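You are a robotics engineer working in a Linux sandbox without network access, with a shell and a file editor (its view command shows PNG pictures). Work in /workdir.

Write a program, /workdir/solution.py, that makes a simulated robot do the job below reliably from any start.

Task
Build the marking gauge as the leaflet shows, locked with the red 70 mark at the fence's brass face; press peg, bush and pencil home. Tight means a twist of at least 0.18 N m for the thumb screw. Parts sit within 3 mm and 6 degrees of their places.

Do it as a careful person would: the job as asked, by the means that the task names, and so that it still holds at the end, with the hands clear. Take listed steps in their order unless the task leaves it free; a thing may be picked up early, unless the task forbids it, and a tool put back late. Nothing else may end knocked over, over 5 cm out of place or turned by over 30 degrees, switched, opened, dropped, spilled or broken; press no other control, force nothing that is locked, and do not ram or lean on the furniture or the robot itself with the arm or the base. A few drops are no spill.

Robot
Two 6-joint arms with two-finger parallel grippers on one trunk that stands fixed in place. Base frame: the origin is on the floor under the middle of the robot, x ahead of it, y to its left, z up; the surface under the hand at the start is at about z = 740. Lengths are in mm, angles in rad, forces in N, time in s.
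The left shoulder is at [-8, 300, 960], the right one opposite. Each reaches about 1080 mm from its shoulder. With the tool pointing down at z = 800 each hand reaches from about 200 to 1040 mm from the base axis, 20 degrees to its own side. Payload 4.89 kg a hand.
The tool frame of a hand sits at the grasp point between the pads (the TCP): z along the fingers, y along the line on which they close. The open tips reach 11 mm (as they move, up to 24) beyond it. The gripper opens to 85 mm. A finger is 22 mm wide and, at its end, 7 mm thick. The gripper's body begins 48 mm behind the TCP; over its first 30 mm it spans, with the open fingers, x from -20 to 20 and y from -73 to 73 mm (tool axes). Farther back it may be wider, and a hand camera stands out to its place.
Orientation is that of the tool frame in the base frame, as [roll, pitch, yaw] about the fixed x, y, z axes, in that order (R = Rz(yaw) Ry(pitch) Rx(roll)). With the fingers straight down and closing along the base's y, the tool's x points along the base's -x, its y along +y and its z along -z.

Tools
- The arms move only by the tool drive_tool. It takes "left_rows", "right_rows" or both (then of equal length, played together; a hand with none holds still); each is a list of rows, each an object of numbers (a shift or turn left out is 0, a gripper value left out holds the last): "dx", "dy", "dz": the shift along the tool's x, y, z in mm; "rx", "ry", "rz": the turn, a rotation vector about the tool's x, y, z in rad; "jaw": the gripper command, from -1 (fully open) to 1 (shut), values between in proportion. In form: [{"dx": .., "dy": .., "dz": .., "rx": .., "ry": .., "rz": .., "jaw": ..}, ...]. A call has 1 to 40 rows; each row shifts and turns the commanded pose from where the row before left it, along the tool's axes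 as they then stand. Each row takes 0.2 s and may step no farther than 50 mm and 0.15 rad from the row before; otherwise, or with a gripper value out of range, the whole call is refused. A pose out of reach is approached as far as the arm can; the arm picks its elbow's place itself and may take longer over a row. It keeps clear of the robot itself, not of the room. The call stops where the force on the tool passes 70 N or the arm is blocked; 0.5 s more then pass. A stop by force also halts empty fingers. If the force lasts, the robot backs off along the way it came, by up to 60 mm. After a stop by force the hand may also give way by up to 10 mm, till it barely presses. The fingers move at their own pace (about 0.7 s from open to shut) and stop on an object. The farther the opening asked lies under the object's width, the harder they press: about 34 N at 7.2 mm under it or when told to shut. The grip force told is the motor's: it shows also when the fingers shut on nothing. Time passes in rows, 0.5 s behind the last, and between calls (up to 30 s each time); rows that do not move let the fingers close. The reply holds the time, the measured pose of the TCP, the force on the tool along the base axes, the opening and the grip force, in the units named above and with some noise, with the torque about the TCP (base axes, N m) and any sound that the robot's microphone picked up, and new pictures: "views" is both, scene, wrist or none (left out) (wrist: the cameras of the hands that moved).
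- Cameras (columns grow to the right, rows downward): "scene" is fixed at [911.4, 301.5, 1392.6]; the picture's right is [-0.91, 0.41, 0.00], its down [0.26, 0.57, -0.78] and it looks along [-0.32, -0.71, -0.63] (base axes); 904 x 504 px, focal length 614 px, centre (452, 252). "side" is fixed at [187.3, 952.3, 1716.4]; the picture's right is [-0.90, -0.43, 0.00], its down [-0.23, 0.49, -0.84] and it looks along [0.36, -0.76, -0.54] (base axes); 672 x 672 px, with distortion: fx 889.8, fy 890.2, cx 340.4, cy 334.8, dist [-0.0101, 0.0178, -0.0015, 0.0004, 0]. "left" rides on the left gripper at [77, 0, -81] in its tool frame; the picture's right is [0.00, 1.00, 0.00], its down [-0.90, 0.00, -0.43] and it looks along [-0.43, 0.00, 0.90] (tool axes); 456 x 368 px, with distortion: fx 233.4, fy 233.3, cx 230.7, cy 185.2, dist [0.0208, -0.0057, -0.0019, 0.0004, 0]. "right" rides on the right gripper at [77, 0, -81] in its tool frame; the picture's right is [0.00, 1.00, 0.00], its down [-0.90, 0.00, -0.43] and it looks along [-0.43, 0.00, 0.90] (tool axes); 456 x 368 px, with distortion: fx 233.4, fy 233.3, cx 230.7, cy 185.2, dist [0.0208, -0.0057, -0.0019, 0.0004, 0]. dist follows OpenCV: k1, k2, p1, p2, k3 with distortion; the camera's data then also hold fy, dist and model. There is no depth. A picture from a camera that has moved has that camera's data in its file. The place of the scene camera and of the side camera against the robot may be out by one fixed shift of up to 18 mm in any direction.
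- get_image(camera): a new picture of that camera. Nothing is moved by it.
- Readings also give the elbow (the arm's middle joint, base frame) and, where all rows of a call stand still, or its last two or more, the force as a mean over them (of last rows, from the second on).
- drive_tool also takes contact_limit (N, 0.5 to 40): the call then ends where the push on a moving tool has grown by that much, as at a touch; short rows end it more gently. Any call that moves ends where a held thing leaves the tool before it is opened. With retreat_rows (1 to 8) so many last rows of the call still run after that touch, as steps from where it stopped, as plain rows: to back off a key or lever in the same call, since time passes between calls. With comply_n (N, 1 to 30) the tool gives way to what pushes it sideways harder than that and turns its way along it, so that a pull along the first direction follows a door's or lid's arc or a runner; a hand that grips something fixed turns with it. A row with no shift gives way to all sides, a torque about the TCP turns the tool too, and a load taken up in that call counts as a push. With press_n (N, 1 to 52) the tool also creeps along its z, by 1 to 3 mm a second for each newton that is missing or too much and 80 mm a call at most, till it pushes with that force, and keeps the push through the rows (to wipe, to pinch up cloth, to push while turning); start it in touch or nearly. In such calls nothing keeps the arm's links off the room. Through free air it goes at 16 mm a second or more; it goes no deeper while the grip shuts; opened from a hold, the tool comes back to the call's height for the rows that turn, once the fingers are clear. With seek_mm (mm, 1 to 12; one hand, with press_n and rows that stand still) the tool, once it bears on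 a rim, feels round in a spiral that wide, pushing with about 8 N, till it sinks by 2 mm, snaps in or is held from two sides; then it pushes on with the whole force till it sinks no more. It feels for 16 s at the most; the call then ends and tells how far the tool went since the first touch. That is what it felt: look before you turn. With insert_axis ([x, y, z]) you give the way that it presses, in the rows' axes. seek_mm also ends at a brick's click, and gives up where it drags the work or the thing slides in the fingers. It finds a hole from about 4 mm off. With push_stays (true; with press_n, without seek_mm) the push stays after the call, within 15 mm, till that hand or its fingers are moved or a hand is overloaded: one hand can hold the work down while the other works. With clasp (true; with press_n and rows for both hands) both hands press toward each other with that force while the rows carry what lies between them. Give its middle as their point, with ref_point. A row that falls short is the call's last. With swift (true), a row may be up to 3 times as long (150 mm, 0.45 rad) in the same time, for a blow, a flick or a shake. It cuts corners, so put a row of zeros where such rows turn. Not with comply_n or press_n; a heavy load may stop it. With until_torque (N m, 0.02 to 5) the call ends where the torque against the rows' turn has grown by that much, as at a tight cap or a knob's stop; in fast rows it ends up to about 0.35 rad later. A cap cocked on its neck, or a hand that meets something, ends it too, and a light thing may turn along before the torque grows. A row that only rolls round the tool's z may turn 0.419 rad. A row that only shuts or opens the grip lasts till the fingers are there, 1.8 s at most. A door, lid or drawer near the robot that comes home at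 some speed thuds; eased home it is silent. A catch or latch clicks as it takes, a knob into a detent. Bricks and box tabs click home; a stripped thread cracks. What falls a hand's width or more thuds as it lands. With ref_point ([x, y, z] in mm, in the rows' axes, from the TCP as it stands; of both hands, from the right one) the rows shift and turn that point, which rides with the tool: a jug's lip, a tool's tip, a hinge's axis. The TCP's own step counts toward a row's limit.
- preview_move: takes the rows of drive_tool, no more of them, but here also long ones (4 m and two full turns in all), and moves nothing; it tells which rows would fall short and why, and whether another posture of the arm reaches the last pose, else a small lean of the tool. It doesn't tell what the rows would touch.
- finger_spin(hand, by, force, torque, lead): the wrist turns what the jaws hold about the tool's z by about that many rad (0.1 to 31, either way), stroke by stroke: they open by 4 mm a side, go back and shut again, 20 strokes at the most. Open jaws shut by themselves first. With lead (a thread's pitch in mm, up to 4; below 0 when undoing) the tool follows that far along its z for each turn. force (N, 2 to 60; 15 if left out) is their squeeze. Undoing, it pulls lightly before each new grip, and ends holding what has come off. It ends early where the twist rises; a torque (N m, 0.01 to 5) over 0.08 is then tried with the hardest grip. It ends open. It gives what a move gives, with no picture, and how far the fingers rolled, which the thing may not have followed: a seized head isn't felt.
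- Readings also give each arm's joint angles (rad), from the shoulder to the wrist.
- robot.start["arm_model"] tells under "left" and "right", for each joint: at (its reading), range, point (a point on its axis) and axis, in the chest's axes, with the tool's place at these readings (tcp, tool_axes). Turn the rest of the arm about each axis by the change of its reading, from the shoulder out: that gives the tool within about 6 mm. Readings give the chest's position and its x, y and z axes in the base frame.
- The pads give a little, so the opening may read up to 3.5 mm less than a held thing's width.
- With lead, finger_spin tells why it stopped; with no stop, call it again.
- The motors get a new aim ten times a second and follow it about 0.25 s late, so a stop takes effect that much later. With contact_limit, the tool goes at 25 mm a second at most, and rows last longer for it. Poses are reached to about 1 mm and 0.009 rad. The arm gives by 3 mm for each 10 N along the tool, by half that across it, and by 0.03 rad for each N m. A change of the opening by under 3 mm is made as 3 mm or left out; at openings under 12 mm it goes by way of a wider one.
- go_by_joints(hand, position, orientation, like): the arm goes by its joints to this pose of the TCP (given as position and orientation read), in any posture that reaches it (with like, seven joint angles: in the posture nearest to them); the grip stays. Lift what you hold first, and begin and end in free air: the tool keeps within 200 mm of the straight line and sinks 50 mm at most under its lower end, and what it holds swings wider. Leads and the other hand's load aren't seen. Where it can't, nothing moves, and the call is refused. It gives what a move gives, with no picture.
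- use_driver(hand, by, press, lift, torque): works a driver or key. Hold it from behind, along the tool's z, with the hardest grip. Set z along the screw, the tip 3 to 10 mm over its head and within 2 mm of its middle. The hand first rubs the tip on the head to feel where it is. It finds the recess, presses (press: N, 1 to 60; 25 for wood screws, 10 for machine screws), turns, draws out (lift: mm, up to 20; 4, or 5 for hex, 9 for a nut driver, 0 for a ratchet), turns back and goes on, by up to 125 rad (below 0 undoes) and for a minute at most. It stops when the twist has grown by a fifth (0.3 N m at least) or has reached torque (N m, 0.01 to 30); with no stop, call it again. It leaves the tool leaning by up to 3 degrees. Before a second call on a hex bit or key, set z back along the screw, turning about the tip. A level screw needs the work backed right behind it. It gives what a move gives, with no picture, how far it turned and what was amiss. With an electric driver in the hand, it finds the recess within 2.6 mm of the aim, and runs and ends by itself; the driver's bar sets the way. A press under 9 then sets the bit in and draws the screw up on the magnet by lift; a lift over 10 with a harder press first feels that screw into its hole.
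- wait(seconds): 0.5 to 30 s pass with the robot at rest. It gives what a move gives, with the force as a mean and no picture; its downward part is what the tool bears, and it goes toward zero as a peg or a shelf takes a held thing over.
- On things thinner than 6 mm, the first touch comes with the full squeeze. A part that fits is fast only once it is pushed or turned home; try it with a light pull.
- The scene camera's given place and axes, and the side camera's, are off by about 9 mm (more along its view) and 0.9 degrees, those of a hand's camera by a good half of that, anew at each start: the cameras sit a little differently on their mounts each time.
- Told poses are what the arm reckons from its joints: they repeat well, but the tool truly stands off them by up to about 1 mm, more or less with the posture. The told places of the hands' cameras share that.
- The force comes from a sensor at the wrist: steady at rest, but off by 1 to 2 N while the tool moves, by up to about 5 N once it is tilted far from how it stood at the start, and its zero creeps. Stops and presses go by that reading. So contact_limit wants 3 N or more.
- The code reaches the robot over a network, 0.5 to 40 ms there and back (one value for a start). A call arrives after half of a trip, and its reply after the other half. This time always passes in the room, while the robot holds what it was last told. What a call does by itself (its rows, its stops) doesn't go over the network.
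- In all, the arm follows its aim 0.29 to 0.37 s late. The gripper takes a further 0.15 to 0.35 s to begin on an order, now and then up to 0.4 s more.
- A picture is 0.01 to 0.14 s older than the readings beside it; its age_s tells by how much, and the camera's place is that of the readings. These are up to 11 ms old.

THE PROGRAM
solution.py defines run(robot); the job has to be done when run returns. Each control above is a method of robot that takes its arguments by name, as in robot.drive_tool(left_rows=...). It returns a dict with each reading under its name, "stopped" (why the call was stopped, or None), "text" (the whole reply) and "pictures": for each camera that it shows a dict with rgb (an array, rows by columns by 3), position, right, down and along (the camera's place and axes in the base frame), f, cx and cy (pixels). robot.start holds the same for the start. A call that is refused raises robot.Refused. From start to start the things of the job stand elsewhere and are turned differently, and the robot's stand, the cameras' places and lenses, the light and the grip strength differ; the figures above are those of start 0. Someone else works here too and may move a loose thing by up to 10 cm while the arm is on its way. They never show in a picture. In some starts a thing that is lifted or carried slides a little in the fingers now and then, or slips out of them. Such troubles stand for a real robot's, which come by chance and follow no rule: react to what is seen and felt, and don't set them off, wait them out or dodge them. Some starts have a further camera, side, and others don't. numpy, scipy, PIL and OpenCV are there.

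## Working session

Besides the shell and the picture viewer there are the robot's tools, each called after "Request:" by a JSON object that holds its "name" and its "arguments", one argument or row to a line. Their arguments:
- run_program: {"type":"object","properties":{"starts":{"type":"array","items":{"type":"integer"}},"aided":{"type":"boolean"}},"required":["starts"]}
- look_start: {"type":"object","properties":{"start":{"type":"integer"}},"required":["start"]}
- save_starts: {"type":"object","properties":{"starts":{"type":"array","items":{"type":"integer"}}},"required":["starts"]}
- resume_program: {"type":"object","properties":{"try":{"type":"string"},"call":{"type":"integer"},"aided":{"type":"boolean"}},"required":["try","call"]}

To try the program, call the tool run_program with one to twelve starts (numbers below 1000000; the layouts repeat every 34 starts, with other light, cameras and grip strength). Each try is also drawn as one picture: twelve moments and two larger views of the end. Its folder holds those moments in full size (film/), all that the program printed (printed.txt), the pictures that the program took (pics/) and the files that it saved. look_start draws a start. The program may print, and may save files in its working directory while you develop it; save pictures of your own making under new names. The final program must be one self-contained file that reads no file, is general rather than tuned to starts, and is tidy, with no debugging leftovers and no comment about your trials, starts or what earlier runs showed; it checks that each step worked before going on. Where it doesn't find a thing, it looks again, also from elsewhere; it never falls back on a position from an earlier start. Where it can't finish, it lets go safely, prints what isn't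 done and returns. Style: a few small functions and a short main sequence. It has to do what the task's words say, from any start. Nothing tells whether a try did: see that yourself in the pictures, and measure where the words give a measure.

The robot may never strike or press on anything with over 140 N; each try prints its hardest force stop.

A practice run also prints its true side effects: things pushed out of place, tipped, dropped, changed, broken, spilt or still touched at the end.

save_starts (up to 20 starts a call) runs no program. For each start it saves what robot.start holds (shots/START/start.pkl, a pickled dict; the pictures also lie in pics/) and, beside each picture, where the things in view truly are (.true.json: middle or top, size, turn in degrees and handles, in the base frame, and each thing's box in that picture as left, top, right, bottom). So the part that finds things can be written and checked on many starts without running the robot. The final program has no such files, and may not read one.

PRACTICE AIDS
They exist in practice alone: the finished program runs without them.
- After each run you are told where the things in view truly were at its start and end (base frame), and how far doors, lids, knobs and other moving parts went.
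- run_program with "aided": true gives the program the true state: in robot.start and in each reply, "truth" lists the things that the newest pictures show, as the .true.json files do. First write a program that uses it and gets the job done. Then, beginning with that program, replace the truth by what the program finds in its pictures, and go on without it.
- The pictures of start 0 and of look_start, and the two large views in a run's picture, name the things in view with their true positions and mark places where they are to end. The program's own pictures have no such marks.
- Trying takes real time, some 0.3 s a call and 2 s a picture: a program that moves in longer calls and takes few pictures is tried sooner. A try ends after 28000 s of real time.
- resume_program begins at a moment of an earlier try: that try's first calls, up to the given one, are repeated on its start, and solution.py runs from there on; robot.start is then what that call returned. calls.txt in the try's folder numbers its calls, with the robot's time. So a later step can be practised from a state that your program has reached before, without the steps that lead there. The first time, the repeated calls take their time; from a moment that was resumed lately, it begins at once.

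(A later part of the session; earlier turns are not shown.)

View /tmp/a.png

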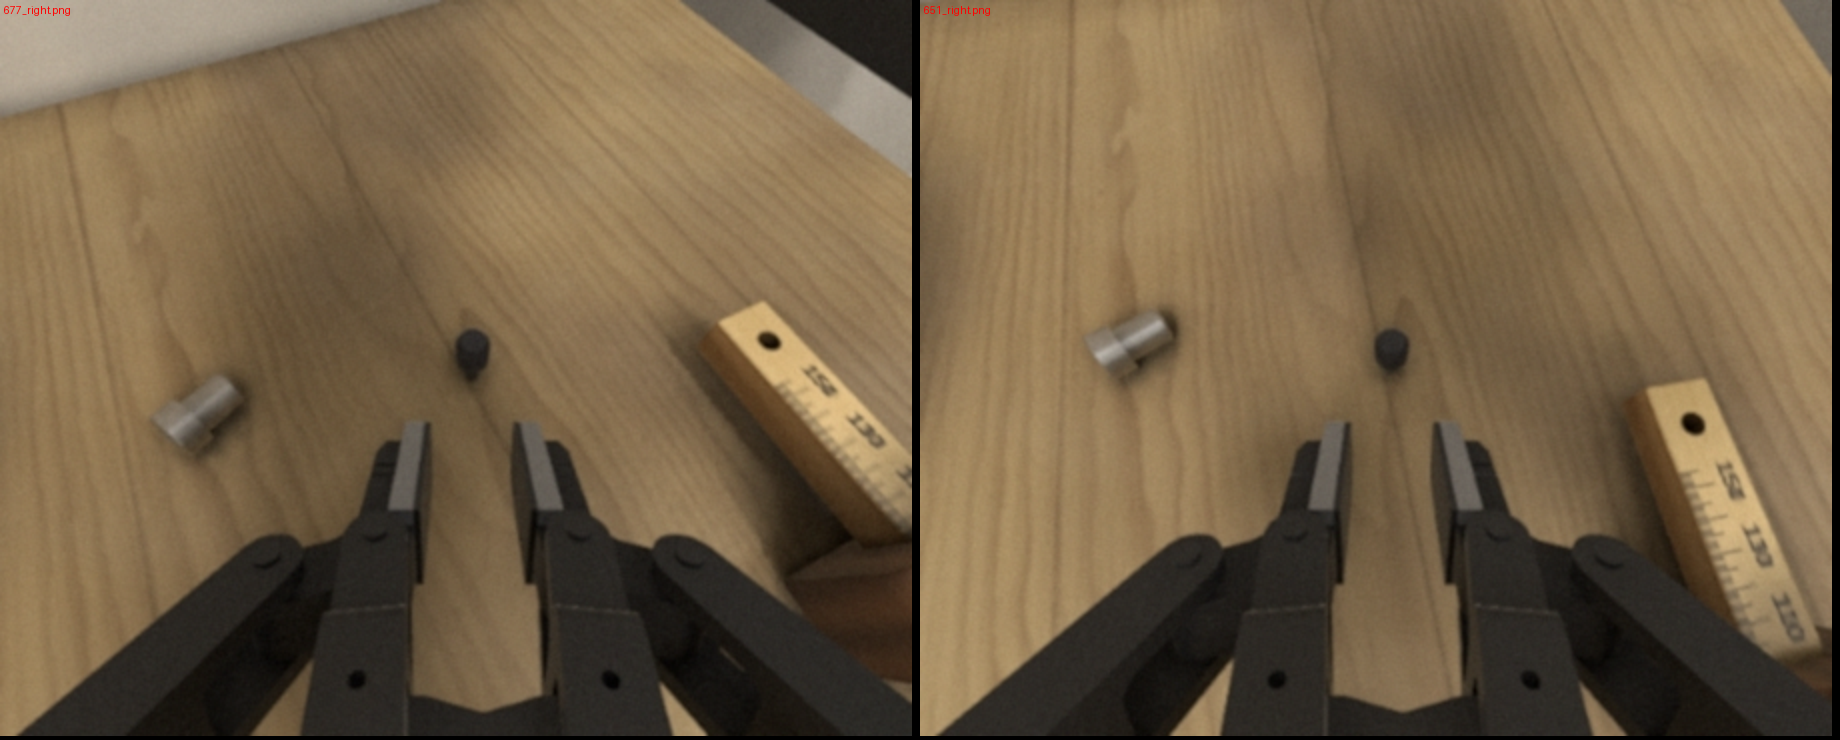

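```bash
cd /workdir && wc -l src/*.py solution.py && ls runs | tail -15 && cat src/a_geometry.py
```

```text
   165 src/a_geometry.py
   314 src/b_vision.py
   180 src/c_arm.py
   187 src/d_bench.py
   240 src/e_handling.py
   292 src/f_job.py
  1361 solution.py
  2739 total
037_start72
037_start75
037_start78
038_start102
038_start105
038_start107
038_start108
038_start110
038_start117
038_start122
038_start125
038_start129
038_start131
038_start133
038_start135
"""Builds the marking gauge: fence, beam, thumb screw, stop peg, bush and pencil.

Lengths are in mm. Poses are 4 x 4 matrices in the robot's base frame. Everything is found with
the hand cameras, which are first calibrated on the grain of the bench.
"""
import functools
import itertools

import cv2
import numpy as np
from scipy.optimize import least_squares
from scipy.spatial import cKDTree
from scipy.spatial.distance import cdist
from scipy.spatial.transform import Rotation

X, Y, Z = np.eye(3)
DEG = np.pi / 180


class Trouble(Exception):
    """A step did not work; the state has to be looked at anew."""


# ---------------------------------------------------------------- geometry

def frame(place=(0, 0, 0), turn=(0, 0, 0)):
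    """A pose from a place and a rotation vector or matrix."""
    pose, turn = np.eye(4), np.asarray(turn, float)
    pose[:3, :3] = turn if turn.ndim == 2 else cv2.Rodrigues(turn)[0]
    pose[:3, 3] = place
    return pose


def inv(pose):
    return np.linalg.inv(pose)


def carry(pose, points):
    return np.asarray(points, float) @ pose[:3, :3].T + pose[:3, 3]


def unit(vector):
    return vector / max(np.linalg.norm(vector), 1e-9)


def rotvec(matrix):
    return Rotation.from_matrix(matrix[:3, :3]).as_rotvec()


def angle(a, b):
    return float(np.arccos(np.clip(unit(a) @ unit(b), -1, 1)))


def heading(vector):
    return float(np.arctan2(vector[1], vector[0]))


def shifted(pose, by):
    return frame(by) @ pose


def turned(pose, turn, about):
    """The pose turned by a rotation vector about a point."""
    return frame(about, turn) @ frame(-np.asarray(about, float)) @ pose


def swing(a, b):
    """The shortest turn that takes direction a to b."""
    return unit(np.cross(a, b)) * angle(a, b)


def down(place=(0, 0, 0), yaw=0, pitch=0):
    """A tool pose that closes level. At yaw 0 its camera is on the robot's side; with a positive
    pitch the fingers point away from the camera's side."""
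    return frame(place, Z * yaw) @ frame(turn=Y * (np.pi - pitch))


def box(xs, ys, zs):
    return np.array(list(itertools.product(xs, ys, zs)), float)


def rod(radius, zs, x=0, y=0):
    around = np.linspace(0, 2 * np.pi, 24, endpoint=False)
    return np.array([(x + radius * np.cos(a), y + radius * np.sin(a), z) for z in zs for a in around])


HALF_TURN = frame(turn=Z * np.pi)


# ---------------------------------------------------------------- the parts

class Shape:
    """solids: convex bodies. marks: (outline, colour, side it is seen from or None).
    seed: (colour, point, area in mm2) of the patch by which it is first spotted.
    grips: (point, closing axis or None for any radial one, width)."""

    def __init__(self, solids, marks, seed, grips=()):
        self.solids, self.marks, self.seed, self.grips = solids, marks, seed, grips
        self.points = np.vstack(solids)
        self.round = len(solids[0]) > 8
        self.bounds = [(solid.min(0), solid.max(0)) for solid in solids]
        steps = [[np.linspace(a, b, 2 + int((b - a) / 12)) for a, b in zip(*bound)] for bound in self.bounds]
        self.skin = np.vstack([rod(xs[-1], zs)[::3] if self.round else box(xs, ys, zs) for xs, ys, zs in steps])

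    def distance(self, pose, points):
        local, found = (points - pose[:3, 3]) @ pose[:3, :3], []
        for low, high in self.bounds:
            over = np.maximum(low - local, local - high)
            if self.round:
                over[:, :2] = np.c_[np.hypot(local[:, 0], local[:, 1]) - high[0], over[:, 2] * 0 - 99]
            found.append(np.linalg.norm(np.maximum(over, 0), axis=1) + np.minimum(over.max(1), 0))
        return np.min(found, 0)


def turned_shape(rods, colour, grips, marks=()):
    """A round part: z runs from its tip to its head, and its origin is where it seats."""
    solids = [rod(radius, zs) for radius, zs in rods]
    area = sum(2 * radius * (zs[1] - zs[0]) for radius, zs in rods)
    middle = sum(radius * (zs[1] ** 2 - zs[0] ** 2) for radius, zs in rods) / area
    marks = [(solid, colour, None) for solid in solids] + list(marks)
    return Shape(solids, marks, (colour, Z * middle, area), grips)


HOLES = {'peg': 0, 'pencil': 42, 'bush': 84, 'screw': 126}   # along the holder
HOLDER_HEIGHT = 36
BEAM_HOLE, MARK, FACE = 85, 15, 15   # along the beam from its middle; brass face from the fence's
BEAM_TOP, FENCE_TOP = 9.5, 28        # above their middles
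SEATS = {'fence': (0, 0, .8), 'screw': (0, 0, 37.5), 'peg': (-BEAM_HOLE, 0, BEAM_TOP),
         'bush': (BEAM_HOLE, 0, BEAM_TOP), 'pencil': (BEAM_HOLE, 0, 11)}   # in the beam's frame
LOOSE = {'screw': 4}                 # how high over its seat a part stands that is only set in

SHAPES = {
    'fence': Shape(
        [box((-15, 15), (-32.5, 32.5), (-28, 28))],
        [(np.vstack([box((-15, 15), (-32.5, 32.5), (-27, 19)), box((-15, 15), (-30, 30), (-28, 25)),
                     box((-15, 15), (-24, 24), (28,))]), 'walnut', None),
         (rod(7.3, (28,)), 'brass', Z), (rod(4.1, (28,)), 'dark', Z),
         (box((15,), (15, 27), (-25, 22)), 'brass', X), (box((15,), (-27, -15), (-25, 22)), 'brass', X)],
        ('walnut', (0, 0, 0), 2800),
        [((0, 0, 10), Y, 65), ((0, 0, 19), X, 30), ((0, 20, 10), X, 30), ((0, -20, 10), X, 30)]),
    'beam': Shape(
        [box((-100, 100), (-11, 11), (-BEAM_TOP, BEAM_TOP))],
        [(box((-100, 100), (-11, 11), (BEAM_TOP,)), 'pale', Z),
         (rod(7.5, (BEAM_TOP,), BEAM_HOLE), 'dark', Z), (rod(4, (BEAM_TOP,), -BEAM_HOLE), 'dark', Z)],
        ('dark', (BEAM_HOLE, 0, BEAM_TOP), 180),
        [((x, 0, 0), Y, 22) for x in (0, 30, -30, 60, -60, 85, -85)]),
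    'holder': Shape(
        [box((-20, 20), (-18, 144), (-HOLDER_HEIGHT, 0)), box((-16, 16), (-35, 161), (-HOLDER_HEIGHT, -33))],
        [(box((-20, 20), (-18, 144), (0,)), 'pale', Z),
         (rod(7, (0, 14)), 'black', None), (rod(5, (0, 52), 0, HOLES['pencil']), 'red', None),
         (rod(8, (0,), 0, HOLES['bush']), 'dark', Z), (rod(4.4, (0,), 0, HOLES['screw']), 'dark', Z)],
        ('dark', (0, HOLES['bush'], 0), 200)),
    'screw': turned_shape([(13, (0, 12)), (3.7, (-28, 0))], 'brass',
                          [((0, 0, 6), None, 26), ((0, 0, -8), Z, 40), ((0, 0, -17), None, 7.5)]),
    'bush': turned_shape([(10.3, (0, 11)), (7.5, (-18, 0))], 'steel',
                         [((0, 0, 5.5), None, 21), ((0, 0, -3.5), Z, 29), ((0, 0, -14), None, 15)],
                         [(rod(5.4, (11,)), 'dark', Z), (rod(3, (-18,)), 'dark', -Z)]),
    'peg': turned_shape([(7, (0, 14)), (4, (-16, 0))], 'black',
                        [((0, 0, 9), None, 14), ((0, 0, -1), Z, 30), ((0, 0, -10), None, 8)]),
    'pencil': Shape(
        [rod(5, (-32, 52))],
        [(rod(5, (-11, 52)), 'red', None), (np.vstack([rod(5, (-11,)), rod(1.3, (-27,))]), 'pale', None),
         (rod(1.2, (-27, -32)), 'dark', None)],
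        ('red', Z * 20, 630), [((0, 0, 42), None, 10), ((0, 0, 20), None, 10)]),
}
```

```bash
cd /workdir && cat src/b_vision.py
```

```text
# ---------------------------------------------------------------- seeing

class View:
    """A picture of a hand camera, with its colours taken relative to the bench's."""

    def __init__(self, picture, tcp, mount, wood=None, hands=()):
        axes = np.array([picture['right'], picture['down'], picture['along']]).T
        self.told = frame(tcp, Rotation.from_matrix(axes).as_matrix())
        self.pose = self.told @ mount
        self.lens = np.array([[picture['f'], 0, picture['cx'] - .5],
                              [0, picture.get('fy', picture['f']), picture['cy'] - .5], [0, 0, 1]])
        self.dist = np.array(picture.get('dist', np.zeros(5)), float)
        self.log = np.log(cv2.GaussianBlur(picture['rgb'].astype(np.float32), (0, 0), .6) + 8)
        self.wood = np.median(self.log[:240], axis=(0, 1)) if wood is None else wood
        self.colours = colour_maps(self.log - self.wood.astype(np.float32))
        self.free = np.ones(self.log.shape[:2], np.float32)
        for ball in hands:
            depth = self.depth(ball[:3])
            if depth > ball[3] + 10:
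                cv2.circle(self.free, self.project(ball[:3]).round().astype(int).tolist(),
                           int(1.1 * picture['f'] * ball[3] / depth + 1), 0, -1)

    def depth(self, points):
        return (points - self.pose[:3, 3]) @ self.pose[:3, 2]

    def project(self, points):
        local = (np.asarray(points, float) - self.pose[:3, 3]) @ self.pose[:3, :3]
        x, y = (np.clip(local[..., i] / np.maximum(local[..., 2], 1), -2, 2) for i in (0, 1))
        k1, k2, p1, p2, k3 = self.dist
        r = x * x + y * y
        grow = 1 + r * (k1 + r * (k2 + r * k3))
        bent = np.stack([x * grow + 2 * p1 * x * y + p2 * (r + 2 * x * x),
                         y * grow + 2 * p2 * x * y + p1 * (r + 2 * y * y)], -1)
        return bent * np.diag(self.lens)[:2] + self.lens[:2, 2]

    def rays(self, pixels):
        flat = cv2.undistortPoints(np.reshape(pixels, (-1, 1, 2)).astype(float), self.lens, self.dist)
        return np.c_[flat[:, 0], np.ones(len(flat))]


def colour_maps(log):
    """For each colour a map that rises by about 1 from the bench to that colour."""
    light, red, yellow = log.mean(2), log[..., 0] - log[..., 1], log[..., 1] - log[..., 2]
    grey = np.tanh(np.maximum(-(red + yellow), 0) / .16)
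    glare = np.clip(-red / .1, 0, 1) * np.clip(light / .15 - 1, 0, 1) * np.clip(1.5 + yellow / .15, 0, 1)
    return {'walnut': np.clip(red / .12, 0, 1) * .8 + np.clip((-light - .5) / .8, 0, 1),
            'brass': np.maximum(np.clip(yellow / .6, 0, 1), glare),
            'red': np.clip((red - np.maximum(yellow, 0) / 2) / .55, 0, 1), 'steel': grey,
            'black': np.maximum(-light - .2, 0) / .6 + grey * .3,
            'dark': -light / .6, 'pale': light / .3, 'foreign': np.hypot(red / .1, yellow / .13)}


def sample(image, pixels):
    pixels = np.asarray(pixels, np.float32).reshape(len(pixels), -1, 2)
    return cv2.remap(image, pixels[..., 0], pixels[..., 1], cv2.INTER_LINEAR)


def on_level(camera, rays, z):
    """Where rays of a camera meet the level plane at height z."""
    along = rays @ camera[:3, :3].T
    return camera[:3, 3] + along * ((z - camera[2, 3]) / along[:, 2:])


def level_grid(xs, ys, z, step=1):
    x, y = np.meshgrid(np.arange(*xs, step), np.arange(*ys, step), indexing='ij')
    return np.stack([x, y, np.full(x.shape, z)], -1)


def grain_matches(a, b, grid, reach, half=20):
    """Patches of the bench that two views both show: their rays in each, and weights."""
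    maps, seen = [], np.ones(grid.shape[:2], bool)
    for view in (a, b):
        pixels = view.project(grid)
        light = sample(view.colours['pale'], pixels)
        maps.append(cv2.GaussianBlur(light, (0, 0), 1) - cv2.GaussianBlur(light, (0, 0), 4))
        seen &= cv2.erode(sample(view.free, pixels), np.ones((9, 9))) > .5
    found, edge = [], half + reach
    for i, j in itertools.product(*(range(edge, n - edge, 30) for n in seen.shape)):
        patch = np.s_[i - half:i + half + 1, j - half:j + half + 1]
        if not seen[patch].all():
            continue
        likeness = cv2.matchTemplate(maps[1][i - edge:i + edge + 1, j - edge:j + edge + 1],
                                     maps[0][patch], cv2.TM_CCOEFF_NORMED)
        u, v = np.unravel_index(likeness.argmax(), likeness.shape)
        if likeness[u, v] < .7 or min(u, v) == 0 or max(u, v) == 2 * reach:
            continue
        s = likeness[u - 1:u + 2, v - 1:v + 2].astype(float)
        twist = (s[0, 2] + s[2, 0] - s[0, 0] - s[2, 2]) / 4
        sharp = np.array([[2 * s[1, 1] - s[0, 1] - s[2, 1], twist], [twist, 2 * s[1, 1] - s[1, 0] - s[1, 2]]])
        if np.linalg.eigvalsh(sharp)[0] > 1e-3:
            peak = np.linalg.solve(2 * sharp, [s[2, 1] - s[0, 1], s[1, 2] - s[1, 0]]) + (u, v) - reach
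            found.append((grid[i, j], grid[i, j] + (*peak, 0), np.linalg.cholesky(5 * sharp).T))
    if found:
        here, there, weights = map(np.array, zip(*found))
        return a, a.rays(a.project(here)), b, b.rays(b.project(there)), weights


def fit_mount(views, mount, xs, ys, top):
    """The camera's mount and the bench's height at which all views agree about the grain."""
    def misses(guess):
        mount, top = frame(guess[:3], guess[3:6]), guess[6]
        return np.concatenate([
            np.einsum('nij,nj->ni', weights, (on_level(a.told @ mount, from_a, top)
                                              - on_level(b.told @ mount, from_b, top))[:, :2]).ravel()
            for a, from_a, b, from_b, weights in pairs])

    guess = np.r_[mount[:3, 3], rotvec(mount), top]
    for reach, slack in ((18, 1), (6, .3), (3, .2)):
        grid = level_grid(xs, ys, guess[6])
        pairs = [pair for a, b in itertools.combinations(views, 2) if (pair := grain_matches(a, b, grid, reach))]
        if len(pairs) < len(views):
            raise Trouble('too little of the bench is seen to calibrate a camera')
        guess = least_squares(misses, guess, loss='cauchy', f_scale=slack, x_scale=[1] * 3 + [.005] * 3 + [1]).x
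        for view in views:
            view.pose = view.told @ frame(guess[:3], guess[3:6])
    if np.median(np.abs(misses(guess))) > .4:
        raise Trouble('the views of the bench do not agree')
    return frame(guess[:3], guess[3:6]), guess[6]


def hull(pixels):
    """The corners' numbers, and the sides' lengths and outward normals."""
    order = cv2.convexHull(pixels.astype(np.float32), returnPoints=False).ravel()
    sides = np.roll(pixels[order], -1, 0) - pixels[order]
    lengths = np.maximum(np.hypot(*sides.T), 1e-6)
    return order, lengths, sides[:, ::-1] * (1, -1) / lengths[:, None]


def within(pixels, corners, margin):
    order, _, normals = hull(corners)
    return ((pixels @ normals.T - (corners[order] * normals).sum(1)).max(1) < margin) & (len(order) > 2)


def outlines(shape, pose, view, covers=()):
    """The marks' visible edges: colour, points in the part's frame, pixels and normals."""
    marks = [(points, colour, side, view.project(carry(pose, points))) for points, colour, side in shape.marks
             if side is None or unit(carry(inv(pose), view.pose[:3, 3]) - points.mean(0)) @ side > .2]
    for points, colour, side, corners in marks:
        order, lengths, normals = hull(corners)
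        ends = np.cumsum(lengths)
        count = int(np.clip(ends[-1] / 3, 12, 90))
        along = (np.arange(count) + .5) * ends[-1] / count
        index = np.searchsorted(ends, along)
        back = ((ends[index] - along) / lengths[index])[:, None]
        spots = points[order[index]] * back + points[np.roll(order, -1)[index]] * (1 - back)
        pixels, normals = view.project(carry(pose, spots)), normals[index]
        keep = np.minimum(*(sample(view.free, pixels + normals * out)[:, 0] for out in (0, 2))) > .9
        for other in marks:
            if side is None and other[1:3] == (colour, None) and other[0] is not points:
                keep &= ~within(pixels, other[3], 1.5)
        for other, place in covers:
            sight = np.linspace(carry(pose, spots), view.pose[:3, 3], 40)[1:24]
            keep &= other.distance(place, sight.reshape(-1, 3)).reshape(23, -1).min(0) > 1
        if keep.any():
            yield colour, spots[keep], pixels[keep], normals[keep]


def likeness(shape, pose, views, covers=()):
    """From 0 to 1: how much of the part's outline the views show at this pose."""
    total, weight = 0, 1
    for view in views:
        for colour, _, pixels, normals in outlines(shape, pose, view, covers):
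            insets = np.array([[1.8], [4]] if colour == 'steel' else [[1.8]])   # steel flanks mirror the bench
            inner = sample(view.colours[colour], pixels[:, None] - normals[:, None] * insets)
            outer = sample(view.colours[colour], pixels + normals * 1.8)
            total += np.clip((inner - outer) / .5, -.3, 1).mean() * len(pixels) ** .5
            weight += len(pixels) ** .5
    return total / weight


def fit(shape, pose, views, slack, axes=np.eye(4), reaches=(6, 4, 3, 2, 2), covers=()):
    """Moves the pose till its edges lie on those in the views. slack: how far it is likely to be
    off along (mm) and about (degrees) the given axes."""
    slack, axes = np.multiply(slack, [1] * 3 + [DEG] * 3), axes[:3, :3]
    moved = np.zeros(6)
    for reach in reaches:
        normal, pull = np.diag(slack ** -2.), -moved / slack ** 2
        steps = np.arange(-reach, reach + .1, .5)
        for view in views:
            for colour, spots, pixels, normals in outlines(shape, pose, view, covers):
                line = pixels[:, None] + normals[:, None] * steps[:, None]
                fall = (sample(view.colours[colour], line - normals[:, None] * .75)
                        - sample(view.colours[colour], line + normals[:, None] * .75))
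                fall = np.maximum(fall, 0) * (sample(view.free, line) > .9) + 1e-6
                best = (np.minimum(fall, .6) + .1 * fall) * np.exp(-.5 * (steps / reach) ** 2)
                near = fall ** 3 * (np.abs(steps - steps[best.argmax(1), None]) < 1.6)
                miss = (near * steps).sum(1) / near.sum(1)
                weight = np.minimum(fall.max(1) / .3, 1) ** 2 / (1 + (miss / (.35 * reach)) ** 2)
                points = carry(pose, spots)
                ways = [*axes.T, *(np.cross(axis, points - pose[:3, 3]) for axis in axes.T)]
                slope = np.array([((view.project(points + way * 1e-3) - pixels) * normals).sum(1) * 1e3
                                  for way in ways])
                normal += slope * weight @ slope.T
                pull += slope * weight @ miss
        step = np.linalg.solve(normal, pull)
        moved += step
        pose = shifted(turned(pose, axes @ step[3:], pose[:3, 3]), axes @ step[:3])
    return pose


ON_BENCH = (10, 10, .02, .02, .02, 20)
NEARBY = (4, 4, .02, .02, .02, 5)


def stances(name):
    """The ways in which a part can rest: how it is turned, before any turn about the vertical."""
    if not SHAPES[name].round:
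        return [frame()]
    leans = {'screw': (90, 71.6, 180), 'bush': (80.4, 180, 0), 'peg': (90, 180), 'pencil': (90,)}[name]
    return [frame(turn=Y * lean * DEG) for lean in leans]


def resting(name, pose, top):
    """The pose raised or lowered till the part touches the bench."""
    return shifted(pose, Z * (top - carry(pose, SHAPES[name].points)[:, 2].min()))


def patches(name, view, top):
    """Rays to patches that have the part's colour and about its size, with the way they stretch."""
    colour, _, area = SHAPES[name].seed
    strength = view.colours[colour]
    if colour in ('dark', 'black'):
        strength = cv2.morphologyEx(strength, cv2.MORPH_TOPHAT, np.ones((35, 35))) * .6
    mask = cv2.morphologyEx((strength * view.free > .55).astype(np.uint8), cv2.MORPH_OPEN, np.ones((3, 3)))
    count, labels, stats, middles = cv2.connectedComponentsWithStats(mask)
    for i in range(1, count):
        ray = view.rays(middles[i])
        depth = view.depth(on_level(view.pose, ray, top + 15)[0])
        if 0 < depth < 450 and .25 < stats[i, 4] * (depth / view.lens[0, 0]) ** 2 / area < 2.5:
            spread = on_level(view.pose, view.rays(np.argwhere(labels == i)[:, ::-1]), top + 15)
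            yield ray, heading(np.linalg.eigh(np.cov(spread[:, :2].T))[1][:, 1])


def nearest(views, place, count):
    """The nearest views that have this place in plain sight."""
    showing = [view for view in views if view.depth(place) > 0
               and sample(view.free, view.project(place + box((-8, 8), (-8, 8), [0]))).min() > .9]
    return sorted(showing, key=lambda view: np.linalg.norm(view.pose[:3, 3] - place))[:count]


def search(name, views, top, trust=lambda place: 1, covers=()):
    """The pose that explains the views best, and its likeness, weighted by the trust in its place."""
    shape, tried = SHAPES[name], []
    turns = np.linspace(0, 2 * np.pi, {'beam': 120, 'holder': 60}.get(name, 8), endpoint=False)
    for view in views:
        for ray, stretch in patches(name, view, top):
            place, guesses = on_level(view.pose, ray, top + 15)[0], []
            weight = trust(place)
            if not weight or view not in nearest(views, place, 3):
                continue
            for stance, turn in itertools.product(stances(name), turns):
                pose = resting(name, frame(turn=Z * (stretch + turn)) @ stance, top)
                seed = carry(pose, shape.seed[1])
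                pose = shifted(pose, on_level(view.pose, ray, seed[2])[0] - seed)
                if turn == 0 or not shape.round or abs(pose[2, 2]) < .9:
                    if len(turns) == 8:
                        pose = fit(shape, pose, [view], ON_BENCH, reaches=(6, 4))
                    guesses.append((weight * likeness(shape, pose, [view]), weight, pose, view))
            tried += sorted(guesses, key=lambda guess: -guess[0])[:3]
    best = None, 0
    for _, weight, pose, view in sorted(tried, key=lambda guess: -guess[0])[:12]:
        near = nearest(views, pose[:3, 3], 3) or [view]
        pose = fit(shape, pose, near, ON_BENCH, reaches=(7, 5, 4, 3, 2), covers=covers)
        best = max(best, (pose, weight * likeness(shape, pose, near, covers)), key=lambda found: found[1])
    return best


def rightness(name, pose, views):
    """Below 0 if the views show the fence or the beam the other way round than this pose has it."""
    if name == 'beam':
        return likeness(SHAPES[name], pose, views) - likeness(SHAPES[name], pose @ HALF_TURN, views)
    lead = 0
    for view, side in itertools.product(views, (1, -1) if name == 'fence' else ()):
        facing = unit(carry(inv(pose), view.pose[:3, 3]) - side * FACE * X)[0] * side
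        pixels = view.project(carry(pose, box([side * FACE], (-23, -19, 19, 23), (-15, -5, 5, 15))))
        if facing > .15 and sample(view.free, pixels).min() > .9:
            lead += side * facing * (np.median(sample(view.colours['brass'], pixels)) - .25)
    return lead


def mark_error(view, beam):
    """How far the red mark has gone past the fence's brass face. If it is hidden, at least 1.5."""
    def peak(profile):
        weights = np.maximum(profile - profile.max() / 2, 0) * (np.abs(xs - xs[profile.argmax()]) < 2)
        return xs @ weights / weights.sum()

    xs = np.arange(MARK + 25, MARK - 20, -.2)
    pixels = view.project(carry(beam, box(xs, np.arange(-9, 10), [BEAM_TOP]))).reshape(len(xs), -1, 2)
    red, green = (np.exp(sample(view.log[..., i], pixels)) for i in (0, 1))
    face = peak(-np.gradient(np.log(np.percentile(red, 85, axis=1)))) + .8   # the view goes a little into the slot
    tint = red / np.median(red[:25]) - green / np.median(green[:25])
    tint = (tint[:, 1:6].mean(1) - tint[:, 11:].mean(1)) * (xs > face - 2)
    note('      mark', round(face, 1), round(peak(tint), 1), round(float(tint.max()), 2))
    return face - peak(tint) if tint.max() > .07 else max(face - MARK - .5, 1.5)


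def covered(views, grid):
    """Which points of a level grid the views show, but none as bare wood."""
    seen = np.array([sample(view.free, view.project(grid)) > .9 for view in views])
    wood = np.array([sample(view.colours['foreign'], view.project(grid)) < 1 for view in views])
    return (seen.any(0) & ~(seen & wood).any(0)).astype(np.uint8)


def border(views, grid):
    """The line at which the bare bench ends along the grid's rows: a point on it, and its direction."""
    mask = cv2.morphologyEx(covered(views, grid), cv2.MORPH_OPEN, np.ones((3, 7)))
    points = grid[np.arange(len(grid)), mask.argmax(1)][mask.any(1)]
    lines = [(a, unit(b - a)) for a, b in itertools.combinations(points[::5], 2)]
    votes = [(np.abs(np.cross(points - point, way)[:, 2]) < 2).sum() for point, way in lines]
    if max(votes, default=0) < len(grid) / 3:
        raise Trouble('the edge of the free bench is not seen')
    return lines[np.argmax(votes)]
```

```bash
cd /workdir && cat src/c_arm.py src/d_bench.py
```

```text
# ---------------------------------------------------------------- the arms

def tip(gap):
    """How far the fingertips reach beyond the TCP."""
    return np.sqrt(55.5 ** 2 - (gap / 2 - 6.3) ** 2) - 31.4


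def balls(xs, ys, zs, radius):
    points = box(xs, ys, zs)
    return np.c_[points, np.full(len(points), radius)]


@functools.cache
def hand_balls(gap):
    """The hand as balls (x, y, z, radius) in the tool frame."""
    inner, end = gap / 2, tip(gap)
    knuckle, joint = np.array([inner + 19, end - 53]), np.array([51 + gap * .1, -62 - gap * .25])
    finger = np.vstack([
        balls(np.linspace(-7.5, 7.5, 4), [inner + 3.5], end - np.linspace(3.5, 36, 7), 3.7),
        balls(np.linspace(-5, 5, 3), [inner + 7], end - np.linspace(11, 41, 6), 5.7),
        balls((-9, 0, 9), [inner + 6], [end - 49], 8), balls((-9, 9), [inner * .6 + 7], [end * .6 - 60], 10),
        *(balls((-8, 8), [y], [z], 12) for y, z in np.linspace(knuckle, joint, 4))])
    return np.vstack([finger, finger * (1, -1, 1, 1), balls([0], (-18, 0, 18), (-66, -80), 20),
                      balls([0], [0], np.arange(-112, -245, -26), 43), balls([-42], (-8, 8), (-88, -108), 17),
                      balls([80], [0], [-94], 22), balls([52], [0], [-108], 12)])


class Arm:
    UPPER, FORE, WRIST, HAND = 425, 392, 100, 242   # link lengths; HAND: from the wrist to the TCP
    SPIN = 2.95                                     # range of the last joint, less a margin

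    def __init__(self, robot, side):
        self.robot, self.side = robot, side
        self.base = np.add(robot.start['chest position'], robot.start['arm_model'][side]['point'][0])
        self.inward = 1 if side == 'right' else -1
        self.read(robot.start)
        self.aim, self.wood, self.top = self.pose, None, 740.
        self.load = {}   # the parts in the hand, with their poses in the tool frame
        self.other, self.snapped = None, False
        picture = robot.start['pictures'][side]
        self.mount = frame(np.array([picture['right'], picture['down'], picture['along']])
                           @ (picture['position'] - self.pose[:3, 3]))

    def read(self, reply):
        self.pose = frame(reply[self.side + '_position'],
                          Rotation.from_euler('xyz', reply[self.side + '_orientation']).as_matrix())
        self.gap = reply[self.side + '_finger_gap']
        self.force = np.array(reply[self.side + '_force'])
        self.torque = np.array(reply[self.side + '_wrist_torque'])
        return reply

    def wrist(self, place, along):
        """The wrist's middle, the way its link points and the normal of the arm's plane."""
        middle = place - self.HAND * along
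        out = middle - self.base
        turn = heading(out) - self.inward * np.arcsin(134 / max(np.hypot(*out[:2]), 135))
        normal = np.array([-np.sin(turn), np.cos(turn), 0])
        return middle, unit(np.cross(along, normal)), normal * self.inward

    def spin(self, tool):
        link = self.wrist(tool[:3, 3], tool[:3, 2])[1]
        return np.arctan2(link @ tool[:3, 1], -link @ tool[:3, 0])

    def links(self, tool):
        """The arm as balls when the tool is at this pose, or None if it does not get there."""
        middle, link, normal = self.wrist(tool[:3, 3], tool[:3, 2])
        end, shoulder = middle - self.WRIST * link, self.base + 134 * normal
        span = np.linalg.norm(end - shoulder)
        if not 215 < span < 808 or abs(self.spin(tool)) > self.SPIN or abs(tool[:3, 2] @ normal) > .9:
            return None
        way, part = unit(end - shoulder), (self.UPPER ** 2 - self.FORE ** 2 + span ** 2) / (2 * span)
        elbow = shoulder + part * way + np.sqrt(self.UPPER ** 2 - part ** 2) * unit(Z - way[2] * way)
        tubes = [(middle + 20 * link, end, 45, 4), (end + 15 * normal, end - 147 * normal, 47, 5),
                 (end - 127 * normal, elbow - 127 * normal, 45, 6), (elbow, elbow - 135 * normal, 62, 3)]
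        return np.vstack([np.c_[np.linspace(a, b, n), [radius] * n] for a, b, radius, n in tubes])

    def hand(self, tool=None, gap=None):
        body = hand_balls(round(self.gap if gap is None else gap))
        return np.c_[carry(self.pose if tool is None else tool, body[:, :3]), body[:, 3]]

    def line(self, start, end, step=45, turn=.13):
        """Poses on the way from start to end; the last joint turns evenly and so stays in its range."""
        first, last, tilt = self.spin(start), self.spin(end), swing(start[:3, 2], end[:3, 2])
        if np.linalg.norm(rotvec(inv(start) @ end)) < .3:
            last = first + (last - first + np.pi) % (2 * np.pi) - np.pi
        count = max(1, int(np.ceil(np.linalg.norm(end[:3, 3] - start[:3, 3]) / step)),
                    int(np.ceil(abs(last - first) / turn)))
        while True:
            poses = [start]
            for share in np.arange(1, count) / count:
                place = start[:3, 3] + share * (end[:3, 3] - start[:3, 3])
                along = frame(turn=tilt * share)[:3, :3] @ start[:3, 2]
                link = self.wrist(place, along)[1]
                poses.append(frame(place, np.array([-link, np.cross(link, along), along]).T)
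                             @ frame(turn=Z * (first + share * (last - first))))
            poses.append(end)
            if all(np.trace(a[:3, :3].T @ b[:3, :3]) > 1 + 2 * np.cos(turn * 1.05) for a, b in zip(poses, poses[1:])):
                return poses[1:]
            count += 1 + count // 6

    def drive(self, rows, **options):
        """Plays rows and tells why they were stopped, if they were."""
        reply = self.robot.drive_tool(**{self.side + '_rows': rows}, **options)
        stopped = self.other.read(self.read(reply))['stopped']
        self.snapped |= 'heard: snap' in reply['text']
        if stopped:
            self.aim, self.other.aim = self.pose, self.other.pose
        if self.load and (self.gap < 3 or 'left the tool' in (stopped or '')):
            self.gap = 0
            raise Trouble(f'the {[*self.load][0]} has slipped out of the fingers')
        return stopped

    def follow(self, poses, **options):
        steps = [inv(a) @ b for a, b in zip([self.aim] + poses, poses)]
        rows = [dict(zip(('dx', 'dy', 'dz', 'rx', 'ry', 'rz'), np.r_[step[:3, 3], rotvec(step)].round(6).tolist()))
                for step in steps]
        self.aim = poses[-1]
        for first in range(0, len(rows), 40):
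            if stopped := self.drive(rows[first:first + 40], **options):
                return stopped

    def move(self, *stations, step=45):
        """Goes through free air."""
        poses = [self.aim]
        for station in stations:
            poses += self.line(poses[-1], station, step) + [station]
        stopped = self.follow(poses[1:])
        if stopped or np.linalg.norm(self.pose[:3, 3] - self.aim[:3, 3]) > 12:
            self.aim = self.pose
            raise Trouble(f'the {self.side} arm did not get through: {stopped or "it fell short"}')

    def settle(self, target, point=(0, 0, 0), within=.5):
        """Corrects the pose till a point of the tool is where it should be."""
        for _ in range(4):
            miss, twist = carry(target, point) - carry(self.pose, point), rotvec(target @ inv(self.pose))
            if np.linalg.norm(miss) < within and np.linalg.norm(twist) < .009:
                break
            twist *= np.linalg.norm(twist) > .007
            self.move(shifted(turned(self.aim, twist, carry(self.aim, point)), miss))
        self.aim = target

    def feel(self, target, force=5, step=3):
        """Goes gently towards the target, and tells whether it touched something on the way."""
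        return bool(self.follow(self.line(self.aim, target, step), contact_limit=force))

    def seek(self, way):
        """Bearing lightly on a rim, feels round for the hole."""
        self.drive([{}] * 3, press_n=8, seek_mm=4, insert_axis=(way @ self.pose[:3, :3]).tolist())
        self.aim = self.pose

    def twist(self, by, step=.4, **options):
        """Turns about the tool's axis, and tells whether that was stopped."""
        count = int(abs(by) / step) + 1
        return bool(self.follow([self.aim @ frame(turn=Z * by * (i + 1) / count) for i in range(count)], **options))

    def grip(self, gap):
        self.drive([{'jaw': float(np.clip(1 - gap / 42.5, -1, 1))}])

    def ease(self):
        """Opens the fingers for a moment, so that what they hold comes to stand on its own."""
        self.grip(self.gap + 8)
        self.grip(0)

    def look(self):
        picture = self.robot.get_image(camera=self.side)['pictures'][self.side]
        hands = np.vstack([arm.hand() for arm in (self, self.other)])
        return View(picture, self.pose[:3, 3], self.mount, self.wood, hands)

    def calibrate(self, x, y, yaw):
        """Finds the camera's true mount and the bench's height from views of the bench around x, y."""
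        views = []
        for height, turn, pitch in ((200, -70, 0), (200, 70, 0), (130, 70, 0), (130, 0, 28), (130, 0, 0),
                                    (130, 0, -32), (130, -70, 0), (200, 0, 0)):
            self.move(down((x, y, self.top + height), yaw + turn * DEG, pitch * DEG))
            views.append(self.look())
        self.mount, self.top = fit_mount(views, self.mount, (x - 180, x + 180), (y - 200, y + 200), self.top)
        self.wood = np.median([view.wood for view in views], 0)
        return views


# ---------------------------------------------------------------- the bench

class Bench:
    """What is where, and how the hands get about between it."""
    LEAFLET_LEAN, CLUTTER_HEIGHT = 57 * DEG, 62
    LEFT_REST = (450, 300, 1050)

    def __init__(self, robot):
        self.robot = robot
        self.left, self.right = Arm(robot, 'left'), Arm(robot, 'right')
        self.left.other, self.right.other = self.right, self.left
        self.top = self.right.top
        self.parts = {}       # where the parts were last seen or left
        self.mounted = {}     # those that ride on the beam, with their heights over their seats
        self.lost = set()     # those that have to be looked for
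        self.tried = []       # the directions of the grips that have just missed
        self.planes = []      # wall and leaflet, as point and normal
        self.clutter = None   # the spots where other things stand

    def workplace(self):
        """Where the fence is to stand, with its brass face to the left."""
        return frame((self.parts['holder'][0, 3] - 330, -230, self.top + FENCE_TOP), Z * 90 * DEG)

    def seat(self, name, height=0):
        return self.pose('beam') @ frame(SEATS[name] + Z * height)

    def pose(self, name):
        if name in self.mounted:
            return self.seat(name, self.mounted[name])
        for arm in (self.left, self.right):
            if name in arm.load:
                return arm.pose @ arm.load[name]
        return self.parts[name]

    def covers(self, name):
        """The parts that may hide this one."""
        place = self.pose(name)[:3, 3] if name in self.parts else None
        return [(SHAPES[other], self.pose(other)) for other in self.parts if other != name
                and (place is None or SHAPES[other].distance(self.pose(other), place[None]) < 110)]

    def space(self, balls, without=()):
        """How much room these balls have to spare."""
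        points, radius = balls[:, :3], balls[:, 3]
        gaps = [] if 'bench' in without else [points[:, 2] - self.top - 1.5]
        gaps += [(points - point) @ normal - 2.5 - radius / 4 for point, normal in self.planes]
        gaps += [SHAPES[name].distance(self.pose(name), points) - 1.5 for name in self.parts if name not in without]
        if self.clutter:
            above = np.maximum(points[:, 2] - self.top - self.CLUTTER_HEIGHT, 0)
            gaps.append(np.hypot(self.clutter.query(points[:, :2], distance_upper_bound=100)[0], above) - 6)
        return (np.min(gaps, 0) - radius).min()

    def room(self, arm, tool, gap=None, load=None, without=()):
        """How much room the arm and its load have to spare with the tool at this pose."""
        links = arm.links(tool)
        if links is None:
            return -99
        body, other, without = np.vstack([arm.hand(tool, gap), links]), arm.other, (*arm.load, *without)
        beside = other.hand() if other.links(other.pose) is None else np.vstack([other.hand(), other.links(other.pose)])
        rooms = [self.space(body, without),
                 (cdist(body[:, :3], beside[:, :3]) - body[:, 3:] - beside[:, 3]).min() - 24]
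        for name, pose in (arm.load if load is None else load).items():
            skin = carry(tool @ pose, SHAPES[name].skin)
            rooms.append(self.space(np.c_[skin, np.zeros(len(skin))], without))
        return min(rooms)

    def routes(self, arm, start, target):
        """Lists of stations between two poses, the lowest first. A load goes round things rather than over them."""
        x, y = self.parts['holder'][:2, 3]
        corners = box(np.r_[start[0, 3], x - np.arange(20, 400, 60)], y + np.arange(0, 480, 60), [0])
        corners = sorted(corners, key=lambda corner: cdist([corner], [start[:3, 3], target[:3, 3]]).sum())
        turns = [[start], [target], [start, target]] if arm.load else []
        detours = [[frame(corner, pose[:3, :3]) for pose in poses] for corner in corners for poses in turns]
        middle = down((x - 250, -230 * arm.inward, 0), arm.inward * 30 * DEG)
        yield []
        for ways in ([[], *detours], [[middle]]):
            for rise, way in itertools.product((0, 20, 45, 80, 120), ways):
                level = max(start[2, 3], target[2, 3]) + rise
                yield [shifted(pose, Z * (level - pose[2, 3])) for pose in (start, *way, target)]

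    def go(self, arm, target):
        """Takes the tool to the target by the lowest free way."""
        start = arm.aim
        ends = min(self.room(arm, start), self.room(arm, target))
        for need in (min(7 if arm.load else 12, ends - 1), min(3, ends - 3)):
            for route in self.routes(arm, start, target):
                legs = zip([start, *route], [*route, target])
                if all(self.room(arm, pose) > need for a, b in legs for pose in arm.line(a, b, 15)):
                    return arm.move(*route, target, step=22 if arm.load else 45)
        raise Trouble(f'no free way for the {arm.side} arm')

    def park(self, arm):
        self.go(arm, down(self.LEFT_REST if arm is self.left else (self.parts['holder'][0, 3] - 100, -380, 1000)))

    def explore(self):
        """Calibrates the cameras and finds the holder, the room's limits and all parts."""
        left, right = self.left, self.right
        self.parts, self.planes, self.clutter = {}, [], None
        left.move(down(self.LEFT_REST))
        right.move(down((560, -300, 1010)))
        views = right.calibrate(560, -280, 0)
        self.top = left.top = right.top
        self.find_holder(views[-1:])
        views = self.scan()
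        self.find_limits(views)
        self.park(right)
        x = self.parts['holder'][0, 3] - 270
        left.move(down((x, -100, 1000)))
        left.calibrate(x, -100, -30 * DEG)
        self.park(left)
        self.lost = {name for name in ('fence', 'beam', 'screw', 'bush') if not self.find(name, views)}

    def find_holder(self, views):
        for x, y in ((640, -330), (720, -400), (720, -240), (560, -400)):
            self.right.move(down((x, y, 1020)))
            views.append(self.right.look())
            holder, score = search('holder', views, self.top)
            if score > .5:
                self.parts['holder'] = holder
                return
        raise Trouble('the holder is not found')

    def find_limits(self, views):
        """Measures the holder closely, and the wall, the leaflet and the other things around it."""
        holder = self.parts['holder']
        holder = fit(SHAPES['holder'], holder, nearest(views, carry(holder, Y * HOLES['bush']), 3), ON_BENCH)
        self.parts = {'holder': holder, **{name: holder @ frame(Y * HOLES[name]) for name in ('peg', 'pencil')}}
        x, y = holder[:2, 3]
        point, way = border(views, level_grid((x - 280, x + 40), (y - 230, y - 50), self.top, 2)[:, ::-1])
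        self.planes.append((point, np.cross(Z, way)))
        point, way = border(views, level_grid((x + 40, x + 200), (y + 40, y + 360), self.top, 2).swapaxes(0, 1))
        self.planes.append((point, np.cross(Z, way) * np.sin(self.LEAFLET_LEAN) + Z * np.cos(self.LEAFLET_LEAN)))
        grid = level_grid((x - 300, x + 100), (y + 475, y + 640), self.top, 3)
        self.clutter = cKDTree(grid[cv2.morphologyEx(covered(views, grid), cv2.MORPH_OPEN, np.ones((2, 2))) > 0, :2])

    def scan(self, places=None, aside=0):
        """Views from above, by default of the whole bench."""
        x, y = self.parts['holder'][:2, 3]
        whole = [(x + dx, y + dy) for dx, way in ((-10, 1), (-190, -1), (-360, 1)) for dy in (80, 220, 360)[::way]]
        views = []
        for place in places or whole:
            tool = down((min(place[0] - aside, x), max(place[1] + aside, y + 80), self.top + 190))
            if self.room(self.right, tool) > 10:
                self.go(self.right, tool)
                views.append(self.right.look())
        return views

    def recover(self, name):
        """Looks for a lost part around its last place, and then everywhere."""
        x, y = self.parts.get(name, self.parts['holder'])[:2, 3]
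        around, views = [(x + dx, y + dy) for dx, dy in ((100, -50), (100, 50), (0, 50), (0, -50))], []
        for places, aside, enough in ((around, 0, .7), (None, 0, .62), (None, 70, .55)):
            views += self.scan(places, aside)
            if self.find(name, views, enough):
                return self.lost.discard(name)

    def trust(self, name, place):
        """How far a sighting of a part on the bench at this place is to be believed."""
        holder = self.parts['holder']
        if SHAPES['holder'].distance(holder, place[None]) < 0 or any((place - at) @ out < 0 for at, out in self.planes):
            return 0
        x, y, _ = place - holder[:3, 3]
        return .68 if y > 470 and x > -240 and SHAPES[name].round else 1   # the other things hold look-alikes

    def find(self, name, views, enough=.62):
        """Searches the views for a part on the bench, on top of another thing, or in one of its holes."""
        def on_top(place):
            return other.distance(pose, np.r_[place[:2], pose[2, 3]][None]) < 3

        shape, covers = SHAPES[name], [(SHAPES[other], self.pose(other)) for other in self.parts if other != name]
        found = [search(name, views, self.top, functools.partial(self.trust, name), covers)]
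        for other, pose in covers:
            if shape.round and not other.round:
                found.append(search(name, views, carry(pose, other.points)[:, 2].max(), on_top, covers))
        holes = [self.parts['holder'] @ frame(Y * HOLES[name])] if name in ('peg', 'pencil') else []
        for pose in holes + ([self.seat(name, LOOSE.get(name, 0))] if self.mounted else []):
            if near := nearest(views, pose[:3, 3], 3):
                pose = fit(shape, pose, near, NEARBY, covers=covers)
                found.append((pose, likeness(shape, pose, near, covers)))
        pose, score = max(found, key=lambda option: option[1])
        note('found', name, desc(name, pose), [round(float(option[1]), 2) for option in found]); truth(name)
        if score > enough:
            self.parts[name] = pose @ HALF_TURN if rightness(name, pose, views) < 0 else pose
            if self.mounted and np.linalg.norm((pose - self.seat(name))[:3, 3]) < 9 and pose[2, 2] > .9:
                self.mounted[name] = LOOSE.get(name, 0)
        return score > enough
```

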